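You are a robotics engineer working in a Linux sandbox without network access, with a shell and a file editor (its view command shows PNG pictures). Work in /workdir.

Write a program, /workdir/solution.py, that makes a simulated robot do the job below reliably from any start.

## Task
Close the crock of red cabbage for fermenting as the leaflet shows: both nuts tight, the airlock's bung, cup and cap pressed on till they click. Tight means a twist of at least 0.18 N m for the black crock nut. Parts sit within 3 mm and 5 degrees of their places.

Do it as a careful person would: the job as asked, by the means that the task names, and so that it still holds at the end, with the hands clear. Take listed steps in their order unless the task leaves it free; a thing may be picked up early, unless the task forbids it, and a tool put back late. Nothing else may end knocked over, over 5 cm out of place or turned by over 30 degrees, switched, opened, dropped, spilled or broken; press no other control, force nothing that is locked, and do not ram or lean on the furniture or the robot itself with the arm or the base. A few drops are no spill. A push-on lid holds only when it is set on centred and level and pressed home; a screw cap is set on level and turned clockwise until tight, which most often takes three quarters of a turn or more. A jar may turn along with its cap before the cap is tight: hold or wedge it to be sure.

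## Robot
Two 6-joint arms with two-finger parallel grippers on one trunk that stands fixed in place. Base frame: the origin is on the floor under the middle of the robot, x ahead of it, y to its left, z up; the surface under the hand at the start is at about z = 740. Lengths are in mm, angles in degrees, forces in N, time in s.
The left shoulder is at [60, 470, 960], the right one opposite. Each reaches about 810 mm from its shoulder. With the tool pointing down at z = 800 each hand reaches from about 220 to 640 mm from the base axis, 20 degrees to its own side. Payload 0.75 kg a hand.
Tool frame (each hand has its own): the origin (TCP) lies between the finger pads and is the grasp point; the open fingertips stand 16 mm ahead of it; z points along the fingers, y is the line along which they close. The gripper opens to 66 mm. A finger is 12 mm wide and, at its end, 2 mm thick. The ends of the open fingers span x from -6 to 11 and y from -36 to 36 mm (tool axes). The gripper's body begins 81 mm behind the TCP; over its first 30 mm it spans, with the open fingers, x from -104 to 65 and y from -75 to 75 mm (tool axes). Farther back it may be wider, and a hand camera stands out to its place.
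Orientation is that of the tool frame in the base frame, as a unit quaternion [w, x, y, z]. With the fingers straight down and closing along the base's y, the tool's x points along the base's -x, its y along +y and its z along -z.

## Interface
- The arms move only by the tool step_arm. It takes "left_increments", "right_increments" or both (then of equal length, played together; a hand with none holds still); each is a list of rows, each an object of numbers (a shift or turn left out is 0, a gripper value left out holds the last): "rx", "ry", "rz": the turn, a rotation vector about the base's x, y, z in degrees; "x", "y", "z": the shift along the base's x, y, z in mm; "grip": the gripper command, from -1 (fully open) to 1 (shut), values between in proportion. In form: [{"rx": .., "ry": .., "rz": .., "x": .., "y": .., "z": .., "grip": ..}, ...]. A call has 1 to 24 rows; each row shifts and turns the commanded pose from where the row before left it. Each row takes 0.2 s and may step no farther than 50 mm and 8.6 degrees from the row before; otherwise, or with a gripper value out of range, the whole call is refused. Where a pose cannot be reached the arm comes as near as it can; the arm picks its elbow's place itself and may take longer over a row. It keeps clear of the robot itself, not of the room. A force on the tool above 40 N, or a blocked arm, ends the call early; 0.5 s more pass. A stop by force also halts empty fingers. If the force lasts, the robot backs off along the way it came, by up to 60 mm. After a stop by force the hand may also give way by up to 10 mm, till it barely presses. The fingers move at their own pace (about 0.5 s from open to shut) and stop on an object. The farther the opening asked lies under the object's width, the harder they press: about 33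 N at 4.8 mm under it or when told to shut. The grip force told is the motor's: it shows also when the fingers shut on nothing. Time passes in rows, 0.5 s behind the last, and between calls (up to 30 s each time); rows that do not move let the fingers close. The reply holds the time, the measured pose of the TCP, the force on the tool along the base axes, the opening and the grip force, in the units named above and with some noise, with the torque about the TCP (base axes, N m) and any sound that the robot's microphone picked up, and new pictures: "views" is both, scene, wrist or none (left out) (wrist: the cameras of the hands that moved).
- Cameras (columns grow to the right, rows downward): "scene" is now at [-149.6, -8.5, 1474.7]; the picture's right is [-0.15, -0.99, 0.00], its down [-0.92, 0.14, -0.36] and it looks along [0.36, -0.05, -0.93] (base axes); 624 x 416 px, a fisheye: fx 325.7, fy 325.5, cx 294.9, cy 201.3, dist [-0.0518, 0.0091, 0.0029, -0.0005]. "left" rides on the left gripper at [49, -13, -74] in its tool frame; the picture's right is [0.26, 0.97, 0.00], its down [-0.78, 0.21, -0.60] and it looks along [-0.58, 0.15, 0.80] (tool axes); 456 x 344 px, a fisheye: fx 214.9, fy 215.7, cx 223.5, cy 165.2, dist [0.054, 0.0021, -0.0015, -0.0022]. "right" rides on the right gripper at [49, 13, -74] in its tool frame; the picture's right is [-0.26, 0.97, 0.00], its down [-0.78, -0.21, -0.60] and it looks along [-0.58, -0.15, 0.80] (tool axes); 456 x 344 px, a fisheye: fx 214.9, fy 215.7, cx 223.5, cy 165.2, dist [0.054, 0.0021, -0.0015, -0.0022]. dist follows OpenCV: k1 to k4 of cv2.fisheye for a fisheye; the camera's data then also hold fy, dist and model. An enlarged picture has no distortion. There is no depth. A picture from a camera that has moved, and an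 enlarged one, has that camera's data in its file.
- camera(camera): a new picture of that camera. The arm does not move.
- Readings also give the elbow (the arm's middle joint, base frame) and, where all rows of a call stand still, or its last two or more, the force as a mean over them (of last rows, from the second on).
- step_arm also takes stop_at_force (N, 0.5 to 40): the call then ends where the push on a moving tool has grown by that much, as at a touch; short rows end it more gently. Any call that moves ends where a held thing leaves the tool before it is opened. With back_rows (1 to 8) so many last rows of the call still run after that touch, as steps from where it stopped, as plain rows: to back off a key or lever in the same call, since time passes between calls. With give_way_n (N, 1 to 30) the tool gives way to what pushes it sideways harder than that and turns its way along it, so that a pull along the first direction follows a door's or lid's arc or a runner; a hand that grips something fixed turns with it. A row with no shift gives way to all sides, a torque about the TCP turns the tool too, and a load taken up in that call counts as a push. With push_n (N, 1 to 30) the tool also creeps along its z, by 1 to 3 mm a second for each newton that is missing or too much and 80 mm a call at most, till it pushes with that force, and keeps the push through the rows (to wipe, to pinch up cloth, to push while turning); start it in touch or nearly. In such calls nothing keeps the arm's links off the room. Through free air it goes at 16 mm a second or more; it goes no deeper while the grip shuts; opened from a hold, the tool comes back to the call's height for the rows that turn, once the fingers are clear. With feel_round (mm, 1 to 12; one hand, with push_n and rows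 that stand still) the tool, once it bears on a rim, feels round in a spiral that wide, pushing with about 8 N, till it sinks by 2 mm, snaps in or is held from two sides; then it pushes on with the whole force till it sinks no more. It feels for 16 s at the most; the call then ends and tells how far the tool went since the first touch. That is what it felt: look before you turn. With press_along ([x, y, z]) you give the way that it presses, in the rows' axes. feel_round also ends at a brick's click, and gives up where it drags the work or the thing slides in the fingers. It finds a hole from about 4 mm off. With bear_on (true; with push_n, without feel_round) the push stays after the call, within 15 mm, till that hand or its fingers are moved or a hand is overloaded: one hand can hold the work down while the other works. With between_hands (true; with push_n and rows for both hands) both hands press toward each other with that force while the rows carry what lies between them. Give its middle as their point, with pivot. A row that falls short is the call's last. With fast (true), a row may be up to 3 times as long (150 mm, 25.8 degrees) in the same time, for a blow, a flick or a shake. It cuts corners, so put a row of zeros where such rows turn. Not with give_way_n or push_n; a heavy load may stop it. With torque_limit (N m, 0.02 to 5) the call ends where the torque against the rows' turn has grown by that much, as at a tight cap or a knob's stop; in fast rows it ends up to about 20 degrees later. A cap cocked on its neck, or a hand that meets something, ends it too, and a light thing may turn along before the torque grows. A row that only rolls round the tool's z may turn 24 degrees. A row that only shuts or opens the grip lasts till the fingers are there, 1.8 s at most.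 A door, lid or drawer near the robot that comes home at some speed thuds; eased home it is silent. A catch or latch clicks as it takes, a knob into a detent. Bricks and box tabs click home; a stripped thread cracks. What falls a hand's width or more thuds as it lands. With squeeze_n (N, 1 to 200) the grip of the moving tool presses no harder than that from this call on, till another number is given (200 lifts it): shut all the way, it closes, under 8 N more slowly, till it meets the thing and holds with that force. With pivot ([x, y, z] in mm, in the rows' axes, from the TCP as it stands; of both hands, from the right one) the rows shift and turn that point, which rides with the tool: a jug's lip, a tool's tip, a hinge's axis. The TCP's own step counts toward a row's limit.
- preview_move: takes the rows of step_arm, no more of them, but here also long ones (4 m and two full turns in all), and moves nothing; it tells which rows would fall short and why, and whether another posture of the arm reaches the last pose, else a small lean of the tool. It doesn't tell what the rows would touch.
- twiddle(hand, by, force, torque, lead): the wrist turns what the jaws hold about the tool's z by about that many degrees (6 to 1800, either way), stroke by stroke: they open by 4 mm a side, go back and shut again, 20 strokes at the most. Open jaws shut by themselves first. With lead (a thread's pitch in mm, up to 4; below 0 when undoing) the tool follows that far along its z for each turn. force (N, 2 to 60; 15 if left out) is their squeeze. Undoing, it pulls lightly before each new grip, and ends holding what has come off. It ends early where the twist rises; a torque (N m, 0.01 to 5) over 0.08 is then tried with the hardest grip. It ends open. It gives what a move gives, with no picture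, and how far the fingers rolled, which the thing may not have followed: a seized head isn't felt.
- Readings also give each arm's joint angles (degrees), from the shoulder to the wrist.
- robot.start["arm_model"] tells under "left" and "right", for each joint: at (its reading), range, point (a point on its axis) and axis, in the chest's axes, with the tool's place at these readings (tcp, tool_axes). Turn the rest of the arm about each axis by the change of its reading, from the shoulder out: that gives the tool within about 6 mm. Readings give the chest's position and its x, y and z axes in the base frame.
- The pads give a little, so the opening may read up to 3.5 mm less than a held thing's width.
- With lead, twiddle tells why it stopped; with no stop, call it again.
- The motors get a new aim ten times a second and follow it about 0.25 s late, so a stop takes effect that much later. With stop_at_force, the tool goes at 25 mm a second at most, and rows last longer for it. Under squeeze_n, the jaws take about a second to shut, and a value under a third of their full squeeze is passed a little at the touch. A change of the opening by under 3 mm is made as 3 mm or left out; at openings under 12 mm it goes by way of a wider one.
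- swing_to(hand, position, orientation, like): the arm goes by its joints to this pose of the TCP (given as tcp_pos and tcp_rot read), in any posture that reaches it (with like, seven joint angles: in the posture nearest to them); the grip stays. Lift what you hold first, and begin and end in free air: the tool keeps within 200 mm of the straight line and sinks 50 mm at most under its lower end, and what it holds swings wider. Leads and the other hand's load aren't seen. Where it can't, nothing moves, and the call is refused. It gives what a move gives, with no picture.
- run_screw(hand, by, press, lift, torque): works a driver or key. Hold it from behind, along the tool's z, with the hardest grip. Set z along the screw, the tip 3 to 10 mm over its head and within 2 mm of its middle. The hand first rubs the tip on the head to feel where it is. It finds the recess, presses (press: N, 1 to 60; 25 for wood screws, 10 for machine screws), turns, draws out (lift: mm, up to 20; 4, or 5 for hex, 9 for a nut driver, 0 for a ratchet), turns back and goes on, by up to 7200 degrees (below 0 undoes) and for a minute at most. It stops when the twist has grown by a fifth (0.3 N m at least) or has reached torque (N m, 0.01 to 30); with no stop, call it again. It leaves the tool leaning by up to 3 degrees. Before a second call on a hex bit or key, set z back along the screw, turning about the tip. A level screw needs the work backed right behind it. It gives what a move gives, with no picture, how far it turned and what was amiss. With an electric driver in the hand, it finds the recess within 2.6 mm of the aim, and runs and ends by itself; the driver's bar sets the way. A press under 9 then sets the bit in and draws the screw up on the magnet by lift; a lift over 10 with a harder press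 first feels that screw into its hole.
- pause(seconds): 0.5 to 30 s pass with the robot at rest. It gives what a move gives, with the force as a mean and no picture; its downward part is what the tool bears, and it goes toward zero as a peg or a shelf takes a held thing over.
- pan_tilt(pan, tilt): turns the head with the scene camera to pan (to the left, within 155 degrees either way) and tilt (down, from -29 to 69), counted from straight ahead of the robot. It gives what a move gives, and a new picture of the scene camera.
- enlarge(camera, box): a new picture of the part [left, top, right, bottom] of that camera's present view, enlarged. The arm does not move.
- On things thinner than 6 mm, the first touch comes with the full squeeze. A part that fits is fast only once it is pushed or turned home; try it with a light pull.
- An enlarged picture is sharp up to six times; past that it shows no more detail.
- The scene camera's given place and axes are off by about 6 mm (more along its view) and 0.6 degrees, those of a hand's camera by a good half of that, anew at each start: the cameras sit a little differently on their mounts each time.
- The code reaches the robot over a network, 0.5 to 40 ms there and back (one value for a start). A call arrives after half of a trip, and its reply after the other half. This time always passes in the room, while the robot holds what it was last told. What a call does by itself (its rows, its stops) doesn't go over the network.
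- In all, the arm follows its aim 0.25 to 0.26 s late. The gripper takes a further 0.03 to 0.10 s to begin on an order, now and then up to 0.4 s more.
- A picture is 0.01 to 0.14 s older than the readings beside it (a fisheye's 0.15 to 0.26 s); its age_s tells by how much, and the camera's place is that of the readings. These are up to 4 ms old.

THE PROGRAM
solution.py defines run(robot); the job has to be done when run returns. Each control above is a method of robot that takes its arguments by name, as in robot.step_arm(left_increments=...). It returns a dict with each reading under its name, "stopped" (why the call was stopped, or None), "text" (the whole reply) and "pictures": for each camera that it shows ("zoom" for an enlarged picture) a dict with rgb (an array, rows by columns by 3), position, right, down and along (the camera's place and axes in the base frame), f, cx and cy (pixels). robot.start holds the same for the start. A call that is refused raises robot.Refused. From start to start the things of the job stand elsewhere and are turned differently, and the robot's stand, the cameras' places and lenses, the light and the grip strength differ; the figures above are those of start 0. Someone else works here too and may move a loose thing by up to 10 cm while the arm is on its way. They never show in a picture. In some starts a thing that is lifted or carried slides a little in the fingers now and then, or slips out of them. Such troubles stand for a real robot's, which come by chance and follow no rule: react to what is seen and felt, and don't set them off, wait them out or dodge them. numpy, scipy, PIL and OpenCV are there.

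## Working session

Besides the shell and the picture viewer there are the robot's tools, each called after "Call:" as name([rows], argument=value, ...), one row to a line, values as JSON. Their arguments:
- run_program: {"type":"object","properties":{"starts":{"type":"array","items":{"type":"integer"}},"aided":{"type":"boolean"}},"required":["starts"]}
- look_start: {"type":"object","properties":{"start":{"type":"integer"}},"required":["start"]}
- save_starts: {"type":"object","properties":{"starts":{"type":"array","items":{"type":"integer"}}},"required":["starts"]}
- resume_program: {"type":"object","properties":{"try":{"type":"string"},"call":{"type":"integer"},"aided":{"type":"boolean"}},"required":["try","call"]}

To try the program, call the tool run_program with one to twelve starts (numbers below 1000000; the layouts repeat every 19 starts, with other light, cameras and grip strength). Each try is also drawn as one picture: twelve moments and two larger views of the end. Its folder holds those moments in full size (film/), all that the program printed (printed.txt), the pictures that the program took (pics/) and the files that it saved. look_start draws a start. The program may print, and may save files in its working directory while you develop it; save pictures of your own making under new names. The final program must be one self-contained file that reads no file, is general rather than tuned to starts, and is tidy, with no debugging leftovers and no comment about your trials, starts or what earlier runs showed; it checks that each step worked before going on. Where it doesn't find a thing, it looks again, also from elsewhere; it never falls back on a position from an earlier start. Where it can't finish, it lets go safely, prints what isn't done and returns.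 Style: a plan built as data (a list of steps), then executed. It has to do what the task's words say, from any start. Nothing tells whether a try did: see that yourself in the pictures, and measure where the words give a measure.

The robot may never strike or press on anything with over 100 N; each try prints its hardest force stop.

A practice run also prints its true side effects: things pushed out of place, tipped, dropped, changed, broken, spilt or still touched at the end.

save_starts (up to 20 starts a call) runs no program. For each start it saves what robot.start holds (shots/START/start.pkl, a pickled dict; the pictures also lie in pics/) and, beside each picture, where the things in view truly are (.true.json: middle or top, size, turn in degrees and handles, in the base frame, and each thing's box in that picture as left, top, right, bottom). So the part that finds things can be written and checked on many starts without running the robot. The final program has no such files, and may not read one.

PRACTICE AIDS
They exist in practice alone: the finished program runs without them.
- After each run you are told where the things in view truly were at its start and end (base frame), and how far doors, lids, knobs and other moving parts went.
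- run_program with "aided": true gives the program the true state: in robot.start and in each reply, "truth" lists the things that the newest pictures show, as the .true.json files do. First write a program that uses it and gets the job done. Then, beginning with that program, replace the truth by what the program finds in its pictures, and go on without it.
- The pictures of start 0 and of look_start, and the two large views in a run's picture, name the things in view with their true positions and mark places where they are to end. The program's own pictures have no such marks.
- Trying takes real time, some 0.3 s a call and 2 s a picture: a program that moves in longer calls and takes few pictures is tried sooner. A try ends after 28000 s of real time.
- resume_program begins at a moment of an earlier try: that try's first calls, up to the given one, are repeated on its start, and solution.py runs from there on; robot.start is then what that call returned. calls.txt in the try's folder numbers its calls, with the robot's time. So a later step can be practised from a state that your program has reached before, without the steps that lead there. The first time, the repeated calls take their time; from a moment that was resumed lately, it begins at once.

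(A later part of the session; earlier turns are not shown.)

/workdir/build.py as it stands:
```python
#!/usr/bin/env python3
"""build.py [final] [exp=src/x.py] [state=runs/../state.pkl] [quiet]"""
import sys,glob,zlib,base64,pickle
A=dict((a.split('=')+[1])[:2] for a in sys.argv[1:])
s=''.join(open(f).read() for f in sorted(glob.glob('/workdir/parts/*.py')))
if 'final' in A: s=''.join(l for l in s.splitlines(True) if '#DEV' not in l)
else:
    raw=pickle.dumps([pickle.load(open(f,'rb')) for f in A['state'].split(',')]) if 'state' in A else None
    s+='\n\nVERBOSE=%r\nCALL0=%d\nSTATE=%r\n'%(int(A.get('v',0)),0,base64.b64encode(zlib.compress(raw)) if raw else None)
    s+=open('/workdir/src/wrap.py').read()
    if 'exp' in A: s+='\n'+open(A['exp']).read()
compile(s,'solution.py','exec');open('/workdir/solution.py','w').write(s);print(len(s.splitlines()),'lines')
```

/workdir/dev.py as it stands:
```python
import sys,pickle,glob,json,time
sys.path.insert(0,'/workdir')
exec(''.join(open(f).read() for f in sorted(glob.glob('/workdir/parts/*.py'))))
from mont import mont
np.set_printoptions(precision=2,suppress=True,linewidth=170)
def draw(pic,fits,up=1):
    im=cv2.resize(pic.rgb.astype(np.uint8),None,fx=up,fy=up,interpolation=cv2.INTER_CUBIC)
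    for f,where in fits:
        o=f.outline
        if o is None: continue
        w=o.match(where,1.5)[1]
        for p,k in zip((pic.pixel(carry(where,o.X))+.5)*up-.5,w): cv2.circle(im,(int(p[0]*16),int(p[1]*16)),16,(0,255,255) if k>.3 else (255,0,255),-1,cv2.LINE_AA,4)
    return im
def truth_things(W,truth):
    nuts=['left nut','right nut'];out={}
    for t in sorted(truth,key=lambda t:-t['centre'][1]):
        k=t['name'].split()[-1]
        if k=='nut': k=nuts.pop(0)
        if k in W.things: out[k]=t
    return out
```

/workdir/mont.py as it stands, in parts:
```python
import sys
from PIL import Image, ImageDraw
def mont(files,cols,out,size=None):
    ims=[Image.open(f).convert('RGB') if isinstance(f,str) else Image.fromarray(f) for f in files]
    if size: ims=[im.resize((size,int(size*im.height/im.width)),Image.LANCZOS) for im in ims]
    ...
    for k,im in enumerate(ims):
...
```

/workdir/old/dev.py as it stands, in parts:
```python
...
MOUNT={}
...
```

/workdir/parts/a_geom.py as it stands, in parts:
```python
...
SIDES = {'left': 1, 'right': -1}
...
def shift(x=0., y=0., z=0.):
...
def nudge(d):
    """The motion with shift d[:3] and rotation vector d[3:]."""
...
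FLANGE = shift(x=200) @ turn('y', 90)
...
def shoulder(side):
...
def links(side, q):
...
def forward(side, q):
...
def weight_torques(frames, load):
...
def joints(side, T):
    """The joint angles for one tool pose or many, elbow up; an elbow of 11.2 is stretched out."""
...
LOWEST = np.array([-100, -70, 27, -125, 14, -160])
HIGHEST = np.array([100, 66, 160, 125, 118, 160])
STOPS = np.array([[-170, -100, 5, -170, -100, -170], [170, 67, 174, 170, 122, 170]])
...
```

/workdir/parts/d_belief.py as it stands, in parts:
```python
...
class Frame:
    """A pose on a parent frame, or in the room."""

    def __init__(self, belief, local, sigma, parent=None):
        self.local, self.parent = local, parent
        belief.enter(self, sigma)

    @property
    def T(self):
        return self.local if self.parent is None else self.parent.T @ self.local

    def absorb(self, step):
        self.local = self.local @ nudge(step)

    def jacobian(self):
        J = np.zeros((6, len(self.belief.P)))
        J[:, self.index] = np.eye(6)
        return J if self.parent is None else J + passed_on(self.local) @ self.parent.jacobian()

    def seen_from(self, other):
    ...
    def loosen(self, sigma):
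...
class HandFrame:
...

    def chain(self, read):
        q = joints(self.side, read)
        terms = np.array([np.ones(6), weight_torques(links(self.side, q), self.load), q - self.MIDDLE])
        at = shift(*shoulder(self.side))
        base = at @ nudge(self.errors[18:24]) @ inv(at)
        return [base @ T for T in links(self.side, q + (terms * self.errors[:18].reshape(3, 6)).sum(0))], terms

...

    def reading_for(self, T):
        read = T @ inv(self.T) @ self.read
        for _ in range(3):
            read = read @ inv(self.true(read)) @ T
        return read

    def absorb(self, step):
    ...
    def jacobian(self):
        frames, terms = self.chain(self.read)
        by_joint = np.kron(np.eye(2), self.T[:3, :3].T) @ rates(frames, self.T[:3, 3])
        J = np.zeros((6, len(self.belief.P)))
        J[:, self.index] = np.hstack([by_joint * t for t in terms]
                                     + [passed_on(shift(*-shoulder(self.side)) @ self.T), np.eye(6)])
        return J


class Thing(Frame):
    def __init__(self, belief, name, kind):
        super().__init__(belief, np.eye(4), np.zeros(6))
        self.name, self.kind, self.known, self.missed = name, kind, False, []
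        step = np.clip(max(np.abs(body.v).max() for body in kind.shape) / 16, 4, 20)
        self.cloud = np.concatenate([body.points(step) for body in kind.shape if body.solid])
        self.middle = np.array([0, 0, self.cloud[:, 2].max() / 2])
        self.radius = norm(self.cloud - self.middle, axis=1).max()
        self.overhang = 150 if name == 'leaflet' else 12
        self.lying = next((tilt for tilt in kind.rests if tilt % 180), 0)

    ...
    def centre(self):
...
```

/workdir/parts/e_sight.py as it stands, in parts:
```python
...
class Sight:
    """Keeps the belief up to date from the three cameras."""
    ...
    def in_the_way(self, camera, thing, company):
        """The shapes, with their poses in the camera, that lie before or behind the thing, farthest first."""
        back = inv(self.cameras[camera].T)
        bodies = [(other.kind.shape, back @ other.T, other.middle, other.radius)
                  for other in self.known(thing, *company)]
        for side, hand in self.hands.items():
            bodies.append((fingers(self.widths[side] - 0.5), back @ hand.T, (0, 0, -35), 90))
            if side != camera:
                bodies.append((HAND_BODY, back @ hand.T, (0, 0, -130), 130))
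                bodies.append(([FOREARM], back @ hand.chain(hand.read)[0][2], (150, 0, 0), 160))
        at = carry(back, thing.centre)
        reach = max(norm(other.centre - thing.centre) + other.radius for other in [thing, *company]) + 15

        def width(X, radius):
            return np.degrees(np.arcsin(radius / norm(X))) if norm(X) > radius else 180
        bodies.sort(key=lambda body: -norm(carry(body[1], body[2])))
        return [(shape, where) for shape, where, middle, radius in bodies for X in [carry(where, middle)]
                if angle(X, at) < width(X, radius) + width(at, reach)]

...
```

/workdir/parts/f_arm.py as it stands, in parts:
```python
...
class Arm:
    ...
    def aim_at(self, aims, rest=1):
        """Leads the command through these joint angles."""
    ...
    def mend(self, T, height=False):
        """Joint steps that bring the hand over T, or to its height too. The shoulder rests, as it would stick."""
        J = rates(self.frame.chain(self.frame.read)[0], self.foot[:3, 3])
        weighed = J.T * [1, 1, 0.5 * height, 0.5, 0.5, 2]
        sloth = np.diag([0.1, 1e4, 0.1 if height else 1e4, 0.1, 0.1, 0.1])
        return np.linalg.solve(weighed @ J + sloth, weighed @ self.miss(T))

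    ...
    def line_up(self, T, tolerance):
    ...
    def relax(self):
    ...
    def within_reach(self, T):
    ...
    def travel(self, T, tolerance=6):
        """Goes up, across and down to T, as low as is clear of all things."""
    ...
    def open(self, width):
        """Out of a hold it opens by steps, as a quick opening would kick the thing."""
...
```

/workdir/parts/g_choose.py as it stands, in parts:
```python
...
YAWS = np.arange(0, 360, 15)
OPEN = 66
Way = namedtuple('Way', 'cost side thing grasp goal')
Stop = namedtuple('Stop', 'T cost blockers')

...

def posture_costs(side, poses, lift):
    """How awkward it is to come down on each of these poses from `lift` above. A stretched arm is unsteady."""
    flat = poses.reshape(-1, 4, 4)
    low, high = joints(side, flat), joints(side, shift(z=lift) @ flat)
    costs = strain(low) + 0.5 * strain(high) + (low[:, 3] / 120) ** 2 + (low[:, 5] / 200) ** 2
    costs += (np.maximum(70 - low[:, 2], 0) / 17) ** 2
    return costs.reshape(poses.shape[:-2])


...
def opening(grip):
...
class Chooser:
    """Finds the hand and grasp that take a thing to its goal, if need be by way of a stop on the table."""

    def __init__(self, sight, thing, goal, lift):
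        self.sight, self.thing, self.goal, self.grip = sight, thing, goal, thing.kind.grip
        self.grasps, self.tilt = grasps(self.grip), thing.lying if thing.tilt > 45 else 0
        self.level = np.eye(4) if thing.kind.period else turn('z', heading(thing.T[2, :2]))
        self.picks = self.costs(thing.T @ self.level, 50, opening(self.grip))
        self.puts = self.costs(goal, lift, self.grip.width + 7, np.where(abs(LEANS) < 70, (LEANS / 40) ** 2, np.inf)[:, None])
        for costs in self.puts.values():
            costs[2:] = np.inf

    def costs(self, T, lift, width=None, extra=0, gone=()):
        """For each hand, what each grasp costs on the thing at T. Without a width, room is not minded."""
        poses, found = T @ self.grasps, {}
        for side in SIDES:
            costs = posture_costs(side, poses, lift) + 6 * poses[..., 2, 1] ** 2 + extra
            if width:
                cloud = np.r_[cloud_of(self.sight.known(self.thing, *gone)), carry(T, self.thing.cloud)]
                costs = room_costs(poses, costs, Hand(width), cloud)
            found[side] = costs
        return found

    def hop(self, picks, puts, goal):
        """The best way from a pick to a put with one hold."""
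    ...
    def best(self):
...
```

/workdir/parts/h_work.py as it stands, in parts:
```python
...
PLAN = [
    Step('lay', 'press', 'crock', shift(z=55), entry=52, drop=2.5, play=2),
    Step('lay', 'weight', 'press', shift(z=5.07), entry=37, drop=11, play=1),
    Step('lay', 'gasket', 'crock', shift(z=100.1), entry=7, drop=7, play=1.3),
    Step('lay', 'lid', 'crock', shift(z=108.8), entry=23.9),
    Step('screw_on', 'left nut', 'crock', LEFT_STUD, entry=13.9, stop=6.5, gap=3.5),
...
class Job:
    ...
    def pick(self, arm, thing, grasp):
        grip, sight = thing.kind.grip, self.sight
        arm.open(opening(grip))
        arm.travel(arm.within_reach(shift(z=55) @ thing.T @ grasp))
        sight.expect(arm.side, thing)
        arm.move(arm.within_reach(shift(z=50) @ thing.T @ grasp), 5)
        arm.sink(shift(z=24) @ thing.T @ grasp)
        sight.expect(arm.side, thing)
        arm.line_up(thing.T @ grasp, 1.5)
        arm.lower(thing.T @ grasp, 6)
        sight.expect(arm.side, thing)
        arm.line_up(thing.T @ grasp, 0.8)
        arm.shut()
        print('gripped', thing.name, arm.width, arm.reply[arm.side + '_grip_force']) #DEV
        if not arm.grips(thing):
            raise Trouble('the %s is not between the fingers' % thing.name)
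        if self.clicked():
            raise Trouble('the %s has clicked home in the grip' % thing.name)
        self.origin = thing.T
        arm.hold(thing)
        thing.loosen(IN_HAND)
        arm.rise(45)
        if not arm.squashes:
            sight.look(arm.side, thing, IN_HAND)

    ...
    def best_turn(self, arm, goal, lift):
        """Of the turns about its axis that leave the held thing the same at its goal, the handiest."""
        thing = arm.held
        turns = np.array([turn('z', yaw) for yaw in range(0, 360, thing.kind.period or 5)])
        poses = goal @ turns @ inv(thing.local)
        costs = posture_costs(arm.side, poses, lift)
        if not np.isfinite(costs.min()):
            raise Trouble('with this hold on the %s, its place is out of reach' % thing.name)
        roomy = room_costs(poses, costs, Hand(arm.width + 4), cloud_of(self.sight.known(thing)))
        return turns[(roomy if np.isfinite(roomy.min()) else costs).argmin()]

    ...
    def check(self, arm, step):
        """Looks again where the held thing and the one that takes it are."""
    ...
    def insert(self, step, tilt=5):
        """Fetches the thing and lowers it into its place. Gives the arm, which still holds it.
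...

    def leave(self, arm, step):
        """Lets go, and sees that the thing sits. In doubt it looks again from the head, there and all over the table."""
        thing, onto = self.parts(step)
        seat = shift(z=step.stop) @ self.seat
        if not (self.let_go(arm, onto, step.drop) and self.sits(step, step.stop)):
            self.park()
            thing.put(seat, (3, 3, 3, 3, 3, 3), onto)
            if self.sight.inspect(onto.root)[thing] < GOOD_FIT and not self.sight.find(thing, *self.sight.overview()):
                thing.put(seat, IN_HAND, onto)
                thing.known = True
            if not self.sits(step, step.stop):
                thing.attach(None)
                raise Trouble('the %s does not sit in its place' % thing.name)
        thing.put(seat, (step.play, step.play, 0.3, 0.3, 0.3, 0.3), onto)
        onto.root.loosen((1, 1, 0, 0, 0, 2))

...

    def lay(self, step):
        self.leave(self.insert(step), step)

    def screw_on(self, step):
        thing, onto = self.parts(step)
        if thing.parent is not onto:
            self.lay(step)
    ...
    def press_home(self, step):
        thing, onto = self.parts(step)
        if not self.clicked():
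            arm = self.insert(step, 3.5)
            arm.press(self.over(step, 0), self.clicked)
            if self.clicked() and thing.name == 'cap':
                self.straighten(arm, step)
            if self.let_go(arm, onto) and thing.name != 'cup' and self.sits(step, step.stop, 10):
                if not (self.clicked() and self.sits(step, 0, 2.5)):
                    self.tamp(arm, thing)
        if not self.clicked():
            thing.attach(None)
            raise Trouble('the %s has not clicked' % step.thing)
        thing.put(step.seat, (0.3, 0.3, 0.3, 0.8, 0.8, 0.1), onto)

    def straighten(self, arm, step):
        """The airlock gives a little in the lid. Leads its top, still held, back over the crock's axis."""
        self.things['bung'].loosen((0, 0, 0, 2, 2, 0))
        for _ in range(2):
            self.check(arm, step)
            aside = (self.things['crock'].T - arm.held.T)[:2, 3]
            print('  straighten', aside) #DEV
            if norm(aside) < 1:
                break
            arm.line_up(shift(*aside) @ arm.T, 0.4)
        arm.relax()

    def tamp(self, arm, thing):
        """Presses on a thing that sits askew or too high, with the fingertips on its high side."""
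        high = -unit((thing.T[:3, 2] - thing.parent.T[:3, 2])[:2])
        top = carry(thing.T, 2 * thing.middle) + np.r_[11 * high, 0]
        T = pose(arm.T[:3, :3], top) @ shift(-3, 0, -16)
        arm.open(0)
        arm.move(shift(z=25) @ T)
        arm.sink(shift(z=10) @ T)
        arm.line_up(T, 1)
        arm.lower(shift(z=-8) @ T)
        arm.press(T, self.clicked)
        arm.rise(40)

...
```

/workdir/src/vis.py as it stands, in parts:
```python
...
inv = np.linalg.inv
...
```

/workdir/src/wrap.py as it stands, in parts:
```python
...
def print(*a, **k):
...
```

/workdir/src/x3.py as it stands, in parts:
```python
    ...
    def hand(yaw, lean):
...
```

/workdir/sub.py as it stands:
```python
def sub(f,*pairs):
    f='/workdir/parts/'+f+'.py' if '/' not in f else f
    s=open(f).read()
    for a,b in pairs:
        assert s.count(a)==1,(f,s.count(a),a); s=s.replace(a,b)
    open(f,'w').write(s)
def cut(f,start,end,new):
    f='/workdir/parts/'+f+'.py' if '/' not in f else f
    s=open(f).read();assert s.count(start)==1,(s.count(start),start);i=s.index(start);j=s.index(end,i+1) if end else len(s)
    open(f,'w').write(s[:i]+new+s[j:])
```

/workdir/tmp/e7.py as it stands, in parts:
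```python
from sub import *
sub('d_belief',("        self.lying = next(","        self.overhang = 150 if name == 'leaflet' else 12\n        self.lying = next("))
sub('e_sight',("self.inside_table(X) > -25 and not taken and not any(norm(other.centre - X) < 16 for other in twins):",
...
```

```bash
cd /workdir && rm -rf old/parts_ctx12a && cp -r parts old/parts_ctx12a && cat > tmp/e1.py <<'E'
from sub import *
cut('d_belief','    def chain(self, read):','    def reading_for','''    def terms(self, q):
        return np.array([np.ones(6), weight_torques(links(self.side, q), self.load), q - self.MIDDLE])

    def offsets(self, q):
        """How far the joints truly stand from these readings."""
        return (self.terms(q) * self.errors[:18].reshape(3, 6)).sum(0)

    def chain(self, read):
        q, at = joints(self.side, read), shift(*shoulder(self.side))
        base = at @ nudge(self.errors[18:24]) @ inv(at)
        return [base @ T for T in links(self.side, q + self.offsets(q))]

    def true(self, read):
        return self.chain(read)[-1] @ FLANGE @ nudge(self.errors[24:])

''')
sub('d_belief',('''        frames, terms = self.chain(self.read)
        by_joint = np.kron(np.eye(2), self.T[:3, :3].T) @ rates(frames, self.T[:3, 3])
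''','''        by_joint = np.kron(np.eye(2), self.T[:3, :3].T) @ rates(self.chain(self.read), self.T[:3, 3])
'''),('[by_joint * t for t in terms]','[by_joint * term for term in self.terms(joints(self.side, self.read))]'),
('''        self.name, self.kind, self.known, self.missed = name, kind, False, []
''','''        self.name, self.kind, self.known, self.missed, self.tried = name, kind, False, [], []
'''))
sub('e_sight',('hand.chain(hand.read)[0][2]','hand.chain(hand.read)[2]'))
sub('f_arm',('''        J = rates(self.frame.chain(self.frame.read)[0], self.foot[:3, 3])
        weighed''','''        J = self.rates
        weighed'''),('''            J = rates(self.frame.chain(self.frame.read)[0], self.foot[:3, 3])
            try:
                self.aim_at([self.aim - 2 * self.SOFTNESS * np.degrees(J[2]) / 1000 + 0.7 * self.mend(T)], rest=0)
''','''            try:
                self.aim_at([self.aim - 2 * self.SOFTNESS * np.degrees(self.rates[2]) / 1000 + 0.7 * self.mend(T)], rest=0)
'''),('''    @property
    def foot(self):
        return (self.held or self).T
''','''    @property
    def rates(self):
        """How the held thing's foot, or else the tool, moves with each joint."""
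        return rates(self.frame.chain(self.frame.read), (self.held or self).T[:3, 3])
'''))
sub('a_geom',('HIGHEST = np.array([100, 66,','HIGHEST = np.array([100, 65.5,'))
sub('g_choose',('''def posture_costs(side, poses, lift):''','''def posture_costs(hand, poses, lift):'''),
('''    flat = poses.reshape(-1, 4, 4)
    low, high = joints(side, flat), joints(side, shift(z=lift) @ flat)
''','''    flat, offsets = poses.reshape(-1, 4, 4), hand.offsets(STRETCHED)
    low, high = [joints(hand.side, shift(z=z) @ flat) - offsets for z in (0, lift)]
'''),('OPEN = 66\n','OPEN = 66\nSTRETCHED = np.array([0, 55, 55, 0, 70, 0])\n'),
('posture_costs(side, poses, lift) + 6','posture_costs(self.sight.hands[side], poses, lift) + 6'),
('''        for costs in self.puts.values():
            costs[2:] = np.inf
''','''        for costs in self.puts.values():
            costs[2:] = np.inf
        for side, T in thing.tried:
            unlike = (thing.T @ self.level @ self.grasps - T) / [0.5, 0.5, 0.5, 40]
            self.picks[side] += 2 * np.exp(-(unlike ** 2).sum((-2, -1)))
'''),('''    """Finds the hand and grasp that take a thing to its goal, if need be by way of a stop on the table."""
''','''    """Finds the hand and grasp that take a thing to its goal, if need be by way of a stop on the table.

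    A grasp that was tried before, where the thing still lies, costs more each time.
    """
'''))
sub('h_work',('posture_costs(arm.side, poses, lift)','posture_costs(arm.frame, poses, lift)'),
('''        arm.open(opening(grip))
        arm.travel(arm.within_reach(shift(z=55)''','''        thing.tried.append((arm.side, thing.T @ grasp))
        arm.open(opening(grip))
        arm.travel(arm.within_reach(shift(z=55)'''),
('''    def lay(self, step):
        self.leave(self.insert(step), step)
''','''    def lay(self, step):
        arm = self.insert(step)
        if step.thing in ('press', 'weight'):
            self.centre(arm, step)
        self.leave(arm, step)
'''),
('''                self.straighten(arm, step)
''','''                self.things['bung'].loosen((0, 0, 0, 2, 2, 0))
                self.check(arm, step)
                self.centre(arm, step)
                arm.relax()
'''))
cut('h_work','    def straighten(','    def tamp(','')
sub('h_work',('''    def leave(self, arm, step):''','''    def centre(self, arm, step):
        """Leads the held thing over the crock's axis, and with it what has play or gives beneath it."""
        for _ in range(2):
            aside = (self.things['crock'].T - arm.held.T)[:2, 3]
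            print('  centre', aside) #DEV
            if norm(aside) < 1:
                break
            arm.line_up(shift(*aside) @ arm.T, 0.4)
            self.check(arm, step)

    def leave(self, arm, step):'''))
E
./py tmp/e1.py && grep -n "\.foot" parts/*.py; cat > tmp/c2.py <<'E'
from dev import *
class _R: pass
_r=_R();_r.start=pickle.load(open('/workdir/shots/0/start.pkl','rb'))
def load(f):
    S=pickle.load(open(f,'rb'));W=Sight(_r);F=W.belief.frames
    W.belief.P, W.table, W.mounts, W.widths = S['P'], S['table'], S['mounts'], S['widths']
    for f, d, p in zip(F, S['fr'], S['par']):
        f.__dict__.update(d)
        if isinstance(f, HandFrame): f.absorb(0)
        else: f.parent = None if p is None else F[p]
    return W
if __name__=='__main__':
  W=load('runs/050_start1034/state_0380_carry_out.pkl')
  for s in SIDES: print(s,W.hands[s].offsets(STRETCHED))
  step=PLAN[3];th=W.things['lid'];goal=W.things['crock'].T@step.seat
  for k in range(4):
    w=Chooser(W,th,goal,36).best();T=w.thing.T@w.grasp
    print(w.cost,w.side,w.thing.name,w.goal is goal,joints(w.side,T),joints(w.side,W.hands[w.side].reading_for(T)))
    w.thing.tried.append((w.side,T))
E
./py tmp/c2.py
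```

```text
left [ 0.22  0.16 -0.2   0.52  2.64  1.19]
right [ 0.12 -0.91  1.43  1.37 -2.11 -0.38]
14.040260962564949 right lid False [ 35.37  50.7   69.06   5.55  38.14 -12.78] [ 35.4   52.29  66.16   3.92  41.18 -11.96]
14.465558822480576 right lid False [ 39.63  51.8   66.82 -14.21  41.73  34.18] [ 39.62  53.45  63.8  -15.48  44.83  34.45]
14.636707594909412 right bung False [47.39 39.89 86.65  0.01 53.44  0.82] [47.32 41.41 84.09 -1.4  56.27  1.35]
14.636707594909412 right bung False [ 51.82  47.48  73.27 -10.07  71.14 -35.48] [ 51.71  49.11  70.42 -11.4   74.02 -35.15]
```

```bash
cd /workdir && cat > tmp/e2.py <<'E'
from sub import *
cut('d_belief','    def offsets(self, q):','    def true(self','''    def chain(self, read):
        q, at = joints(self.side, read), shift(*shoulder(self.side))
        base = at @ nudge(self.errors[18:24]) @ inv(at)
        return [base @ T for T in links(self.side, q + (self.terms(q) * self.errors[:18].reshape(3, 6)).sum(0))]

''')
sub('g_choose',('STRETCHED = np.array([0, 55, 55, 0, 70, 0])\n',''),
('''    flat, offsets = poses.reshape(-1, 4, 4), hand.offsets(STRETCHED)
    low, high = [joints(hand.side, shift(z=z) @ flat) - offsets for z in (0, lift)]
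''','''    stretched = np.array([-45 * SIDES[hand.side], 55, 55, 0, 70, 0])
    misread = joints(hand.side, hand.reading_for(forward(hand.side, stretched))) - stretched
    low, high = [joints(hand.side, shift(z=z) @ poses.reshape(-1, 4, 4)) + misread for z in (0, lift)]
'''))
E
./py tmp/e2.py; sed -i '/offsets(STRETCHED)/d' tmp/c2.py; cat >> tmp/c2.py <<'E'
  th.tried=[];c=Chooser(W,th,goal,36);print(c.hop(c.picks,c.puts,goal).cost,{s:(c.picks[s].min(),c.puts[s].min()) for s in SIDES})
E
time ./py tmp/c2.py
```

```text
13.977001860452043 right lid False [ 35.37  50.7   69.06   5.55  38.14 -12.78] [ 35.4   52.29  66.16   3.92  41.18 -11.96]
15.132915339374383 right lid False [ 29.72  51.97  69.06  32.13  41.34 -65.88] [ 29.8   53.49  66.28  30.18  44.04 -64.55]
15.186462505731505 right lid False [ 39.63  51.8   66.82 -14.21  41.73  34.18] [ 39.62  53.45  63.8  -15.48  44.83  34.45]
15.420436859195231 right lid False [ 30.61  47.47  82.81  48.31  23.1  110.46] [ 30.69  48.86  80.36  45.57  25.54 112.43]
inf {'left': (np.float64(inf), np.float64(1.663970898888596)), 'right': (np.float64(1.5718298364765015), np.float64(6.417613828584545))}
real	0m49.226s
user	0m48.833s
sys	0m0.113s
```

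```bash
cd /workdir && python3 build.py v=1
```

```text
2038 lines
```

Call:
run_program(starts=[1034,1035,1036,1037,1038,1039,1040,1041,1043,1044,1045,1046], aided=true)

```text
start 1034: the program ran to its end; ended at 1964 s after 1534 calls; force stops 0; side effects: none; picture: runs/051_start1034/film.png
truly, at the start (base frame, mm): red cabbage crock middle [516.0, 117.0, 806.0], turned -85.0 degrees; cabbage press middle [398.0, 383.0, 761.0], turned -98.0 degrees; crock weight middle [353.0, 236.0, 752.0], turned -16.0 degrees; crock gasket middle [558.0, 352.0, 744.0], turned -90.0 degrees; crock lid middle [550.0, -108.0, 754.0], turned -1.0 degrees; airlock float middle [307.0, 42.0, 759.0], turned 76.0 degrees; black crock nut middle [362.0, 55.0, 749.0], turned 83.0 degrees; black crock nut middle [360.0, 122.0, 749.0], turned 60.0 degrees; airlock bung middle [385.0, -117.0, 752.0], turned 15.0 degrees; airlock cup middle [315.0, -18.0, 764.0], turned -175.0 degrees; airlock cap middle [344.0, -193.0, 750.0], turned 78.0 degrees; airlock holder middle [360.0, -21.0, 750.0], turned -73.0 degrees; fermenting crock leaflet middle [732.0, 127.0, 943.0], turned -90.0 degrees
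truly, at the end (base frame, mm): red cabbage crock middle [512.0, 121.0, 806.0], turned -89.0 degrees; cabbage press middle [512.0, 123.0, 816.0], turned -61.0 degrees; crock weight middle [512.0, 124.0, 812.0], turned 45.0 degrees; crock gasket middle [511.0, 122.0, 844.0], turned -66.0 degrees; crock lid middle [512.0, 122.0, 863.0], turned -90.0 degrees; airlock float middle [511.0, 122.0, 920.0], turned 111.0 degrees; black crock nut middle [513.0, 26.0, 868.0], turned 45.0 degrees; black crock nut middle [510.0, 216.0, 868.0], turned 32.0 degrees; airlock bung middle [512.0, 122.0, 877.0], turned 42.0 degrees; airlock cup middle [512.0, 122.0, 904.0], turned -145.0 degrees; airlock cap middle [512.0, 122.0, 936.0], turned 154.0 degrees
truly, parts that move: light switch rocker turns from -7 (shut) to 7 (open) degrees: 7 at the start, 7 to 7 on the way, 7 at the end
CPU 189 s

start 1035: the program ran to its end; ended at 1578 s after 1243 calls; force stops 0; side effects: none; picture: runs/051_start1035/film.png
truly, at the start (base frame, mm): red cabbage crock middle [469.0, 182.0, 806.0], turned 82.0 degrees; cabbage press middle [326.0, 436.0, 761.0], turned 176.0 degrees; crock weight middle [301.0, 319.0, 752.0], turned 2.0 degrees; crock gasket middle [495.0, 413.0, 744.0], turned -93.0 degrees; crock lid middle [490.0, -68.0, 754.0], turned -5.0 degrees; airlock float middle [280.0, -91.0, 759.0], turned -55.0 degrees; black crock nut middle [276.0, 117.0, 749.0], turned -105.0 degrees; black crock nut middle [303.0, -38.0, 749.0], turned -93.0 degrees; airlock bung middle [337.0, 128.0, 752.0], turned -60.0 degrees; airlock cup middle [298.0, 217.0, 760.0], turned 120.0 degrees; airlock cap middle [318.0, -148.0, 750.0], turned 97.0 degrees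; airlock holder middle [310.0, 25.0, 750.0], turned -90.0 degrees; fermenting crock leaflet middle [687.0, 177.0, 943.0], turned -92.0 degrees
truly, at the end (base frame, mm): red cabbage crock middle [469.0, 184.0, 806.0], turned 83.0 degrees; cabbage press middle [469.0, 184.0, 816.0], turned 140.0 degrees; crock weight middle [469.0, 184.0, 812.0], turned -4.0 degrees; crock gasket middle [470.0, 185.0, 844.0], turned -127.0 degrees; crock lid middle [470.0, 183.0, 863.0], turned 84.0 degrees; airlock float middle [470.0, 183.0, 920.0], turned -16.0 degrees; black crock nut middle [458.0, 90.0, 868.0], turned -83.0 degrees; black crock nut middle [480.0, 278.0, 868.0], turned 144.0 degrees; airlock bung middle [470.0, 184.0, 877.0], turned -80.0 degrees; airlock cup middle [469.0, 184.0, 904.0], turned -151.0 degrees; airlock cap middle [468.0, 184.0, 936.0], turned 121.0 degrees
truly, parts that move: light switch rocker turns from -7 (shut) to 7 (open) degrees: 7 at the start, 7 to 7 on the way, 7 at the end
CPU 132 s

start 1036: the program ran to its end; ended at 2519 s after 2053 calls; force stops 1, the hardest at 40 N; side effects: none; picture: runs/051_start1036/film.png
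truly, at the start (base frame, mm): red cabbage crock middle [525.0, 70.0, 806.0], turned -90.0 degrees; cabbage press middle [401.0, 327.0, 761.0], turned -90.0 degrees; crock weight middle [390.0, 135.0, 752.0], turned 18.0 degrees; crock gasket middle [558.0, 302.0, 744.0], turned -90.0 degrees; crock lid middle [539.0, -171.0, 754.0], turned -3.0 degrees; airlock float middle [339.0, 56.0, 759.0], turned -28.0 degrees; black crock nut middle [397.0, 218.0, 749.0], turned 72.0 degrees; black crock nut middle [324.0, 230.0, 749.0], turned 89.0 degrees; airlock bung middle [358.0, -10.0, 752.0], turned 147.0 degrees; airlock cup middle [301.0, -119.0, 761.0], turned -138.0 degrees; airlock cap middle [359.0, -227.0, 750.0], turned -139.0 degrees; airlock holder middle [349.0, -117.0, 750.0], turned -102.0 degrees; fermenting crock leaflet middle [730.0, 71.0, 943.0], turned -92.0 degrees
truly, at the end (base frame, mm): red cabbage crock middle [525.0, 67.0, 806.0], turned -89.0 degrees; cabbage press middle [525.0, 68.0, 816.0], turned -159.0 degrees; crock weight middle [524.0, 68.0, 812.0], turned -17.0 degrees; crock gasket middle [524.0, 67.0, 844.0], turned -9.0 degrees; crock lid middle [525.0, 68.0, 863.0], turned 91.0 degrees; airlock float middle [524.0, 69.0, 908.0], turned -42.0 degrees; black crock nut middle [527.0, -28.0, 868.0], turned -16.0 degrees; black crock nut middle [523.0, 162.0, 868.0], turned -20.0 degrees; airlock bung middle [525.0, 68.0, 877.0], turned 145.0 degrees; airlock cup middle [518.0, -271.0, 760.0], turned -80.0 degrees; airlock cap middle [359.0, -227.0, 750.0], turned -139.0 degrees
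truly, parts that move: light switch rocker turns from -7 (shut) to 7 (open) degrees: 7 at the start, 7 to 7 on the way, 7 at the end
Giving up: too many tries
Not done: lay the float
Not done: press home the cap
CPU 386 s

start 1037: the program ran to its end; ended at 1873 s after 1487 calls; force stops 0; side effects: none; picture: runs/051_start1037/film.png
truly, at the start (base frame, mm): red cabbage crock middle [529.0, -25.0, 806.0], turned -95.0 degrees; cabbage press middle [369.0, 197.0, 761.0], turned 56.0 degrees; crock weight middle [375.0, 72.0, 752.0], turned -92.0 degrees; crock gasket middle [561.0, 204.0, 744.0], turned -92.0 degrees; crock lid middle [542.0, -273.0, 754.0], turned -5.0 degrees; airlock float middle [312.0, -174.0, 759.0], turned -60.0 degrees; black crock nut middle [383.0, -210.0, 749.0], turned -94.0 degrees; black crock nut middle [336.0, 3.0, 749.0], turned 122.0 degrees; airlock bung middle [369.0, -65.0, 752.0], turned 177.0 degrees; airlock cup middle [373.0, -147.0, 776.0], turned -76.0 degrees; airlock cap middle [378.0, -310.0, 750.0], turned 12.0 degrees; airlock holder middle [373.0, -147.0, 750.0], turned -76.0 degrees; fermenting crock leaflet middle [729.0, -30.0, 943.0], turned -90.0 degrees
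truly, at the end (base frame, mm): red cabbage crock middle [532.0, -27.0, 806.0], turned -93.0 degrees; cabbage press middle [531.0, -27.0, 816.0], turned 133.0 degrees; crock weight middle [531.0, -28.0, 812.0], turned -105.0 degrees; crock gasket middle [531.0, -28.0, 844.0], turned -140.0 degrees; crock lid middle [532.0, -27.0, 863.0], turned 87.0 degrees; airlock float middle [533.0, -28.0, 920.0], turned 17.0 degrees; black crock nut middle [527.0, -122.0, 868.0], turned -165.0 degrees; black crock nut middle [536.0, 68.0, 868.0], turned 100.0 degrees; airlock bung middle [532.0, -27.0, 877.0], turned -138.0 degrees; airlock cup middle [532.0, -27.0, 904.0], turned -134.0 degrees; airlock cap middle [531.0, -27.0, 936.0], turned -117.0 degrees
truly, parts that move: light switch rocker turns from -7 (shut) to 7 (open) degrees: 7 at the start, 7 to 7 on the way, 7 at the end
CPU 146 s

start 1038: the program ran to its end; ended at 2211 s after 1675 calls; force stops 0; side effects: none; picture: runs/051_start1038/film.png
truly, at the start (base frame, mm): red cabbage crock middle [575.0, -30.0, 806.0], turned -90.0 degrees; cabbage press middle [429.0, 231.0, 761.0], turned -47.0 degrees; crock weight middle [406.0, 80.0, 752.0], turned -99.0 degrees; crock gasket middle [608.0, 202.0, 744.0], turned -90.0 degrees; crock lid middle [598.0, -247.0, 754.0], turned -9.0 degrees; airlock float middle [428.0, -75.0, 759.0], turned 51.0 degrees; black crock nut middle [497.0, 106.0, 749.0], turned -3.0 degrees; black crock nut middle [429.0, 5.0, 749.0], turned 139.0 degrees; airlock bung middle [372.0, -98.0, 752.0], turned -177.0 degrees; airlock cup middle [404.0, -162.0, 776.0], turned -85.0 degrees; airlock cap middle [431.0, -320.0, 750.0], turned 27.0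 degrees; airlock holder middle [404.0, -162.0, 750.0], turned -85.0 degrees; fermenting crock leaflet middle [766.0, -35.0, 943.0], turned -90.0 degrees
truly, at the end (base frame, mm): red cabbage crock middle [576.0, -31.0, 806.0], turned -89.0 degrees; cabbage press middle [574.0, -32.0, 816.0], turned -65.0 degrees; crock weight middle [573.0, -32.0, 812.0], turned -75.0 degrees; crock gasket middle [574.0, -30.0, 844.0], turned -84.0 degrees; crock lid middle [575.0, -32.0, 863.0], turned -89.0 degrees; airlock float middle [572.0, -33.0, 921.0], turned 111.0 degrees; black crock nut middle [574.0, 64.0, 868.0], turned -144.0 degrees; black crock nut middle [577.0, -126.0, 868.0], turned 132.0 degrees; airlock bung middle [575.0, -32.0, 878.0], turned -117.0 degrees; airlock cup middle [574.0, -32.0, 905.0], turned -170.0 degrees; airlock cap middle [573.0, -32.0, 936.0], turned 143.0 degrees
truly, parts that move: light switch rocker turns from -7 (shut) to 7 (open) degrees: 7 at the start, 7 to 7 on the way, 7 at the end
CPU 222 s

start 1039: the program ran to its end; ended at 1693 s after 1347 calls; force stops 0; side effects: none; picture: runs/051_start1039/film.png
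truly, at the start (base frame, mm): red cabbage crock middle [474.0, 141.0, 806.0], turned -93.0 degrees; cabbage press middle [344.0, 382.0, 761.0], turned -90.0 degrees; crock weight middle [335.0, 254.0, 752.0], turned -83.0 degrees; crock gasket middle [504.0, 355.0, 744.0], turned 94.0 degrees; crock lid middle [502.0, -134.0, 754.0], turned 0.0 degrees; airlock float middle [276.0, -72.0, 759.0], turned 37.0 degrees; black crock nut middle [338.0, 163.0, 749.0], turned -70.0 degrees; black crock nut middle [269.0, 257.0, 749.0], turned 63.0 degrees; airlock bung middle [348.0, 110.0, 752.0], turned -93.0 degrees; airlock cup middle [324.0, 11.0, 776.0], turned -91.0 degrees; airlock cap middle [316.0, -154.0, 750.0], turned -6.0 degrees; airlock holder middle [324.0, 11.0, 750.0], turned -91.0 degrees; fermenting crock leaflet middle [685.0, 123.0, 943.0], turned -92.0 degrees
truly, at the end (base frame, mm): red cabbage crock middle [474.0, 144.0, 806.0], turned -92.0 degrees; cabbage press middle [474.0, 144.0, 816.0], turned -121.0 degrees; crock weight middle [474.0, 143.0, 812.0], turned 1.0 degrees; crock gasket middle [473.0, 144.0, 844.0], turned 82.0 degrees; crock lid middle [474.0, 144.0, 863.0], turned 88.0 degrees; airlock float middle [474.0, 145.0, 920.0], turned 80.0 degrees; black crock nut middle [471.0, 49.0, 868.0], turned 172.0 degrees; black crock nut middle [477.0, 239.0, 868.0], turned -62.0 degrees; airlock bung middle [474.0, 144.0, 877.0], turned -146.0 degrees; airlock cup middle [473.0, 144.0, 904.0], turned -93.0 degrees; airlock cap middle [473.0, 144.0, 936.0], turned 13.0 degrees
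truly, parts that move: light switch rocker turns from -7 (shut) to 7 (open) degrees: 7 at the start, 7 to 7 on the way, 7 at the end
CPU 168 s

start 1040: the program ran to its end; ended at 1684 s after 1342 calls; force stops 0; side effects: none; picture: runs/051_start1040/film.png
truly, at the start (base frame, mm): red cabbage crock middle [480.0, 145.0, 806.0], turned -90.0 degrees; cabbage press middle [292.0, 427.0, 761.0], turned 167.0 degrees; crock weight middle [325.0, 307.0, 752.0], turned -170.0 degrees; crock gasket middle [483.0, 378.0, 744.0], turned -20.0 degrees; crock lid middle [500.0, -73.0, 754.0], turned 4.0 degrees; airlock float middle [275.0, -111.0, 759.0], turned 36.0 degrees; black crock nut middle [307.0, 153.0, 749.0], turned 103.0 degrees; black crock nut middle [349.0, 225.0, 749.0], turned 68.0 degrees; airlock bung middle [278.0, 78.0, 752.0], turned -99.0 degrees; airlock cup middle [284.0, -6.0, 775.0], turned -152.0 degrees; airlock cap middle [331.0, -108.0, 750.0], turned 175.0 degrees; airlock holder middle [316.0, 2.0, 750.0], turned -98.0 degrees; fermenting crock leaflet middle [679.0, 170.0, 943.0], turned -90.0 degrees
truly, at the end (base frame, mm): red cabbage crock middle [479.0, 148.0, 806.0], turned -88.0 degrees; cabbage press middle [478.0, 149.0, 816.0], turned -130.0 degrees; crock weight middle [478.0, 150.0, 812.0], turned -163.0 degrees; crock gasket middle [478.0, 149.0, 844.0], turned -35.0 degrees; crock lid middle [478.0, 149.0, 863.0], turned -88.0 degrees; airlock float middle [479.0, 148.0, 920.0], turned 103.0 degrees; black crock nut middle [483.0, 53.0, 868.0], turned 7.0 degrees; black crock nut middle [476.0, 243.0, 868.0], turned -106.0 degrees; airlock bung middle [478.0, 149.0, 877.0], turned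 -103.0 degrees; airlock cup middle [478.0, 149.0, 904.0], turned -154.0 degrees; airlock cap middle [477.0, 149.0, 936.0], turned -158.0 degrees
truly, parts that move: light switch rocker turns from -7 (shut) to 7 (open) degrees: 7 at the start, 7 to 7 on the way, 7 at the end
CPU 160 s

start 1041: the program ran to its end; ended at 1969 s after 1562 calls; force stops 1, the hardest at 41 N; side effects: none; picture: runs/051_start1041/film.png
truly, at the start (base frame, mm): red cabbage crock middle [508.0, 39.0, 806.0], turned 103.0 degrees; cabbage press middle [372.0, 269.0, 761.0], turned -85.0 degrees; crock weight middle [356.0, 140.0, 752.0], turned 97.0 degrees; crock gasket middle [550.0, 256.0, 744.0], turned -92.0 degrees; crock lid middle [511.0, -208.0, 754.0], turned -1.0 degrees; airlock float middle [307.0, -63.0, 759.0], turned -28.0 degrees; black crock nut middle [370.0, 58.0, 749.0], turned 89.0 degrees; black crock nut middle [305.0, 45.0, 749.0], turned 86.0 degrees; airlock bung middle [371.0, -48.0, 752.0], turned 25.0 degrees; airlock cup middle [343.0, -166.0, 760.0], turned 45.0 degrees; airlock cap middle [348.0, -300.0, 750.0], turned -116.0 degrees; airlock holder middle [360.0, -122.0, 750.0], turned -89.0 degrees; fermenting crock leaflet middle [729.0, 20.0, 943.0], turned -90.0 degrees
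truly, at the end (base frame, mm): red cabbage crock middle [509.0, 39.0, 806.0], turned 100.0 degrees; cabbage press middle [509.0, 39.0, 816.0], turned -29.0 degrees; crock weight middle [508.0, 40.0, 812.0], turned 169.0 degrees; crock gasket middle [508.0, 38.0, 844.0], turned -88.0 degrees; crock lid middle [508.0, 40.0, 863.0], turned 100.0 degrees; airlock float middle [508.0, 37.0, 921.0], turned -46.0 degrees; black crock nut middle [492.0, 132.0, 868.0], turned -83.0 degrees; black crock nut middle [525.0, -55.0, 868.0], turned 37.0 degrees; airlock bung middle [508.0, 39.0, 878.0], turned 23.0 degrees; airlock cup middle [507.0, 38.0, 905.0], turned -121.0 degrees; airlock cap middle [505.0, 37.0, 936.0], turned 165.0 degrees
truly, parts that move: light switch rocker turns from -7 (shut) to 7 (open) degrees: 7 at the start, 7 to 7 on the way, 7 at the end
CPU 182 s

start 1043: the program ran to its end; ended at 2093 s after 1863 calls; force stops 0; side effects: none; picture: runs/051_start1043/film.png
truly, at the start (base frame, mm): red cabbage crock middle [477.0, 95.0, 806.0], turned -89.0 degrees; cabbage press middle [346.0, 312.0, 761.0], turned -101.0 degrees; crock weight middle [321.0, 139.0, 752.0], turned -16.0 degrees; crock gasket middle [521.0, 306.0, 744.0], turned -100.0 degrees; crock lid middle [513.0, -171.0, 754.0], turned 5.0 degrees; airlock float middle [448.0, -43.0, 759.0], turned -178.0 degrees; black crock nut middle [318.0, 67.0, 749.0], turned -63.0 degrees; black crock nut middle [265.0, 74.0, 749.0], turned 177.0 degrees; airlock bung middle [315.0, -10.0, 752.0], turned -105.0 degrees; airlock cup middle [308.0, -94.0, 776.0], turned -70.0 degrees; airlock cap middle [345.0, -203.0, 750.0], turned -125.0 degrees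; airlock holder middle [308.0, -94.0, 750.0], turned -70.0 degrees; fermenting crock leaflet middle [685.0, 64.0, 943.0], turned -89.0 degrees
truly, at the end (base frame, mm): red cabbage crock middle [480.0, 96.0, 806.0], turned -85.0 degrees; cabbage press middle [479.0, 96.0, 816.0], turned -92.0 degrees; crock weight middle [478.0, 95.0, 812.0], turned 13.0 degrees; crock gasket middle [479.0, 95.0, 844.0], turned -79.0 degrees; crock lid middle [479.0, 96.0, 863.0], turned 94.0 degrees; airlock float middle [479.0, 96.0, 920.0], turned 126.0 degrees; black crock nut middle [487.0, 1.0, 868.0], turned -47.0 degrees; black crock nut middle [472.0, 190.0, 868.0], turned 44.0 degrees; airlock bung middle [479.0, 96.0, 877.0], turned -88.0 degrees; airlock cup middle [479.0, 96.0, 904.0], turned -37.0 degrees; airlock cap middle [479.0, 96.0, 936.0], turned 154.0 degrees
truly, parts that move: light switch rocker turns from -7 (shut) to 7 (open) degrees: 7 at the start, 7 to 7 on the way, 7 at the end
CPU 187 s

start 1044: the program ran to its end; ended at 1885 s after 1600 calls; force stops 0; side effects: none; picture: runs/051_start1044/film.png
truly, at the start (base frame, mm): red cabbage crock middle [522.0, 6.0, 806.0], turned -89.0 degrees; cabbage press middle [368.0, 311.0, 761.0], turned 119.0 degrees; crock weight middle [327.0, 156.0, 752.0], turned 173.0 degrees; crock gasket middle [558.0, 252.0, 744.0], turned -90.0 degrees; crock lid middle [547.0, -226.0, 754.0], turned 2.0 degrees; airlock float middle [391.0, -197.0, 759.0], turned -87.0 degrees; black crock nut middle [359.0, 90.0, 749.0], turned 173.0 degrees; black crock nut middle [325.0, 17.0, 749.0], turned -82.0 degrees; airlock bung middle [400.0, -42.0, 752.0], turned 111.0 degrees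; airlock cup middle [318.0, -56.0, 760.0], turned -143.0 degrees; airlock cap middle [342.0, -270.0, 750.0], turned 166.0 degrees; airlock holder middle [360.0, -125.0, 750.0], turned -90.0 degrees; fermenting crock leaflet middle [732.0, 17.0, 943.0], turned -88.0 degrees
truly, at the end (base frame, mm): red cabbage crock middle [522.0, 0.0, 806.0], turned -88.0 degrees; cabbage press middle [521.0, 0.0, 816.0], turned 171.0 degrees; crock weight middle [520.0, 1.0, 812.0], turned -121.0 degrees; crock gasket middle [520.0, 1.0, 844.0], turned -164.0 degrees; crock lid middle [522.0, -1.0, 863.0], turned 92.0 degrees; airlock float middle [523.0, -1.0, 920.0], turned -11.0 degrees; black crock nut middle [519.0, 95.0, 868.0], turned 155.0 degrees; black crock nut middle [525.0, -95.0, 868.0], turned -81.0 degrees; airlock bung middle [522.0, -1.0, 877.0], turned -179.0 degrees; airlock cup middle [522.0, -1.0, 904.0], turned -151.0 degrees; airlock cap middle [522.0, -1.0, 936.0], turned -101.0 degrees
truly, parts that move: light switch rocker turns from -7 (shut) to 7 (open) degrees: 7 at the start, 7 to 7 on the way, 7 at the end
CPU 160 s

start 1045: the program ran to its end; ended at 1911 s after 1465 calls; force stops 0; side effects: none; picture: runs/051_start1045/film.png
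truly, at the start (base frame, mm): red cabbage crock middle [521.0, 12.0, 806.0], turned -88.0 degrees; cabbage press middle [389.0, 269.0, 761.0], turned 71.0 degrees; crock weight middle [375.0, 140.0, 752.0], turned 174.0 degrees; crock gasket middle [558.0, 252.0, 744.0], turned -90.0 degrees; crock lid middle [566.0, -229.0, 754.0], turned 4.0 degrees; airlock float middle [303.0, -204.0, 759.0], turned 47.0 degrees; black crock nut middle [372.0, 35.0, 749.0], turned -126.0 degrees; black crock nut middle [336.0, -29.0, 749.0], turned 49.0 degrees; airlock bung middle [400.0, -36.0, 752.0], turned 125.0 degrees; airlock cup middle [317.0, -104.0, 760.0], turned -44.0 degrees; airlock cap middle [342.0, -296.0, 750.0], turned 82.0 degrees; airlock holder middle [360.0, -125.0, 750.0], turned -90.0 degrees; fermenting crock leaflet middle [748.0, 29.0, 943.0], turned -91.0 degrees
truly, at the end (base frame, mm): red cabbage crock middle [522.0, 11.0, 806.0], turned -89.0 degrees; cabbage press middle [521.0, 12.0, 816.0], turned -12.0 degrees; crock weight middle [520.0, 12.0, 812.0], turned 101.0 degrees; crock gasket middle [520.0, 12.0, 844.0], turned -46.0 degrees; crock lid middle [521.0, 12.0, 863.0], turned 91.0 degrees; airlock float middle [520.0, 14.0, 920.0], turned 179.0 degrees; black crock nut middle [520.0, 106.0, 868.0], turned 172.0 degrees; black crock nut middle [523.0, -84.0, 868.0], turned -1.0 degrees; airlock bung middle [521.0, 12.0, 877.0], turned 96.0 degrees; airlock cup middle [521.0, 12.0, 904.0], turned -134.0 degrees; airlock cap middle [520.0, 12.0, 936.0], turned 15.0 degrees
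truly, parts that move: light switch rocker turns from -7 (shut) to 7 (open) degrees: 7 at the start, 7 to 7 on the way, 7 at the end
CPU 144 s

start 1046: the program ran to its end; ended at 1888 s after 1451 calls; force stops 0; side effects: none; picture: runs/051_start1046/film.png
truly, at the start (base frame, mm): red cabbage crock middle [528.0, 43.0, 806.0], turned -96.0 degrees; cabbage press middle [394.0, 275.0, 761.0], turned -85.0 degrees; crock weight middle [377.0, 144.0, 752.0], turned -22.0 degrees; crock gasket middle [558.0, 252.0, 744.0], turned -90.0 degrees; crock lid middle [543.0, -192.0, 754.0], turned -5.0 degrees; airlock float middle [335.0, -1.0, 759.0], turned 63.0 degrees; black crock nut middle [362.0, 71.0, 749.0], turned -161.0 degrees; black crock nut middle [308.0, 103.0, 749.0], turned -103.0 degrees; airlock bung middle [372.0, -65.0, 752.0], turned 36.0 degrees; airlock cup middle [335.0, -210.0, 760.0], turned -102.0 degrees; airlock cap middle [345.0, -258.0, 750.0], turned 72.0 degrees; airlock holder middle [331.0, -133.0, 750.0], turned -93.0 degrees; fermenting crock leaflet middle [739.0, 24.0, 943.0], turned -90.0 degrees
truly, at the end (base frame, mm): red cabbage crock middle [526.0, 41.0, 806.0], turned -98.0 degrees; cabbage press middle [526.0, 42.0, 816.0], turned -158.0 degrees; crock weight middle [525.0, 42.0, 812.0], turned -64.0 degrees; crock gasket middle [525.0, 43.0, 844.0], turned -71.0 degrees; crock lid middle [526.0, 42.0, 863.0], turned 81.0 degrees; airlock float middle [525.0, 39.0, 921.0], turned 32.0 degrees; black crock nut middle [512.0, -53.0, 868.0], turned 165.0 degrees; black crock nut middle [540.0, 135.0, 868.0], turned 144.0 degrees; airlock bung middle [526.0, 42.0, 878.0], turned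 34.0 degrees; airlock cup middle [525.0, 41.0, 905.0], turned -23.0 degrees; airlock cap middle [524.0, 40.0, 936.0], turned -9.0 degrees
truly, parts that move: light switch rocker turns from -7 (shut) to 7 (open) degrees: 7 at the start, 7 to 7 on the way, 7 at the end
CPU 145 s
```

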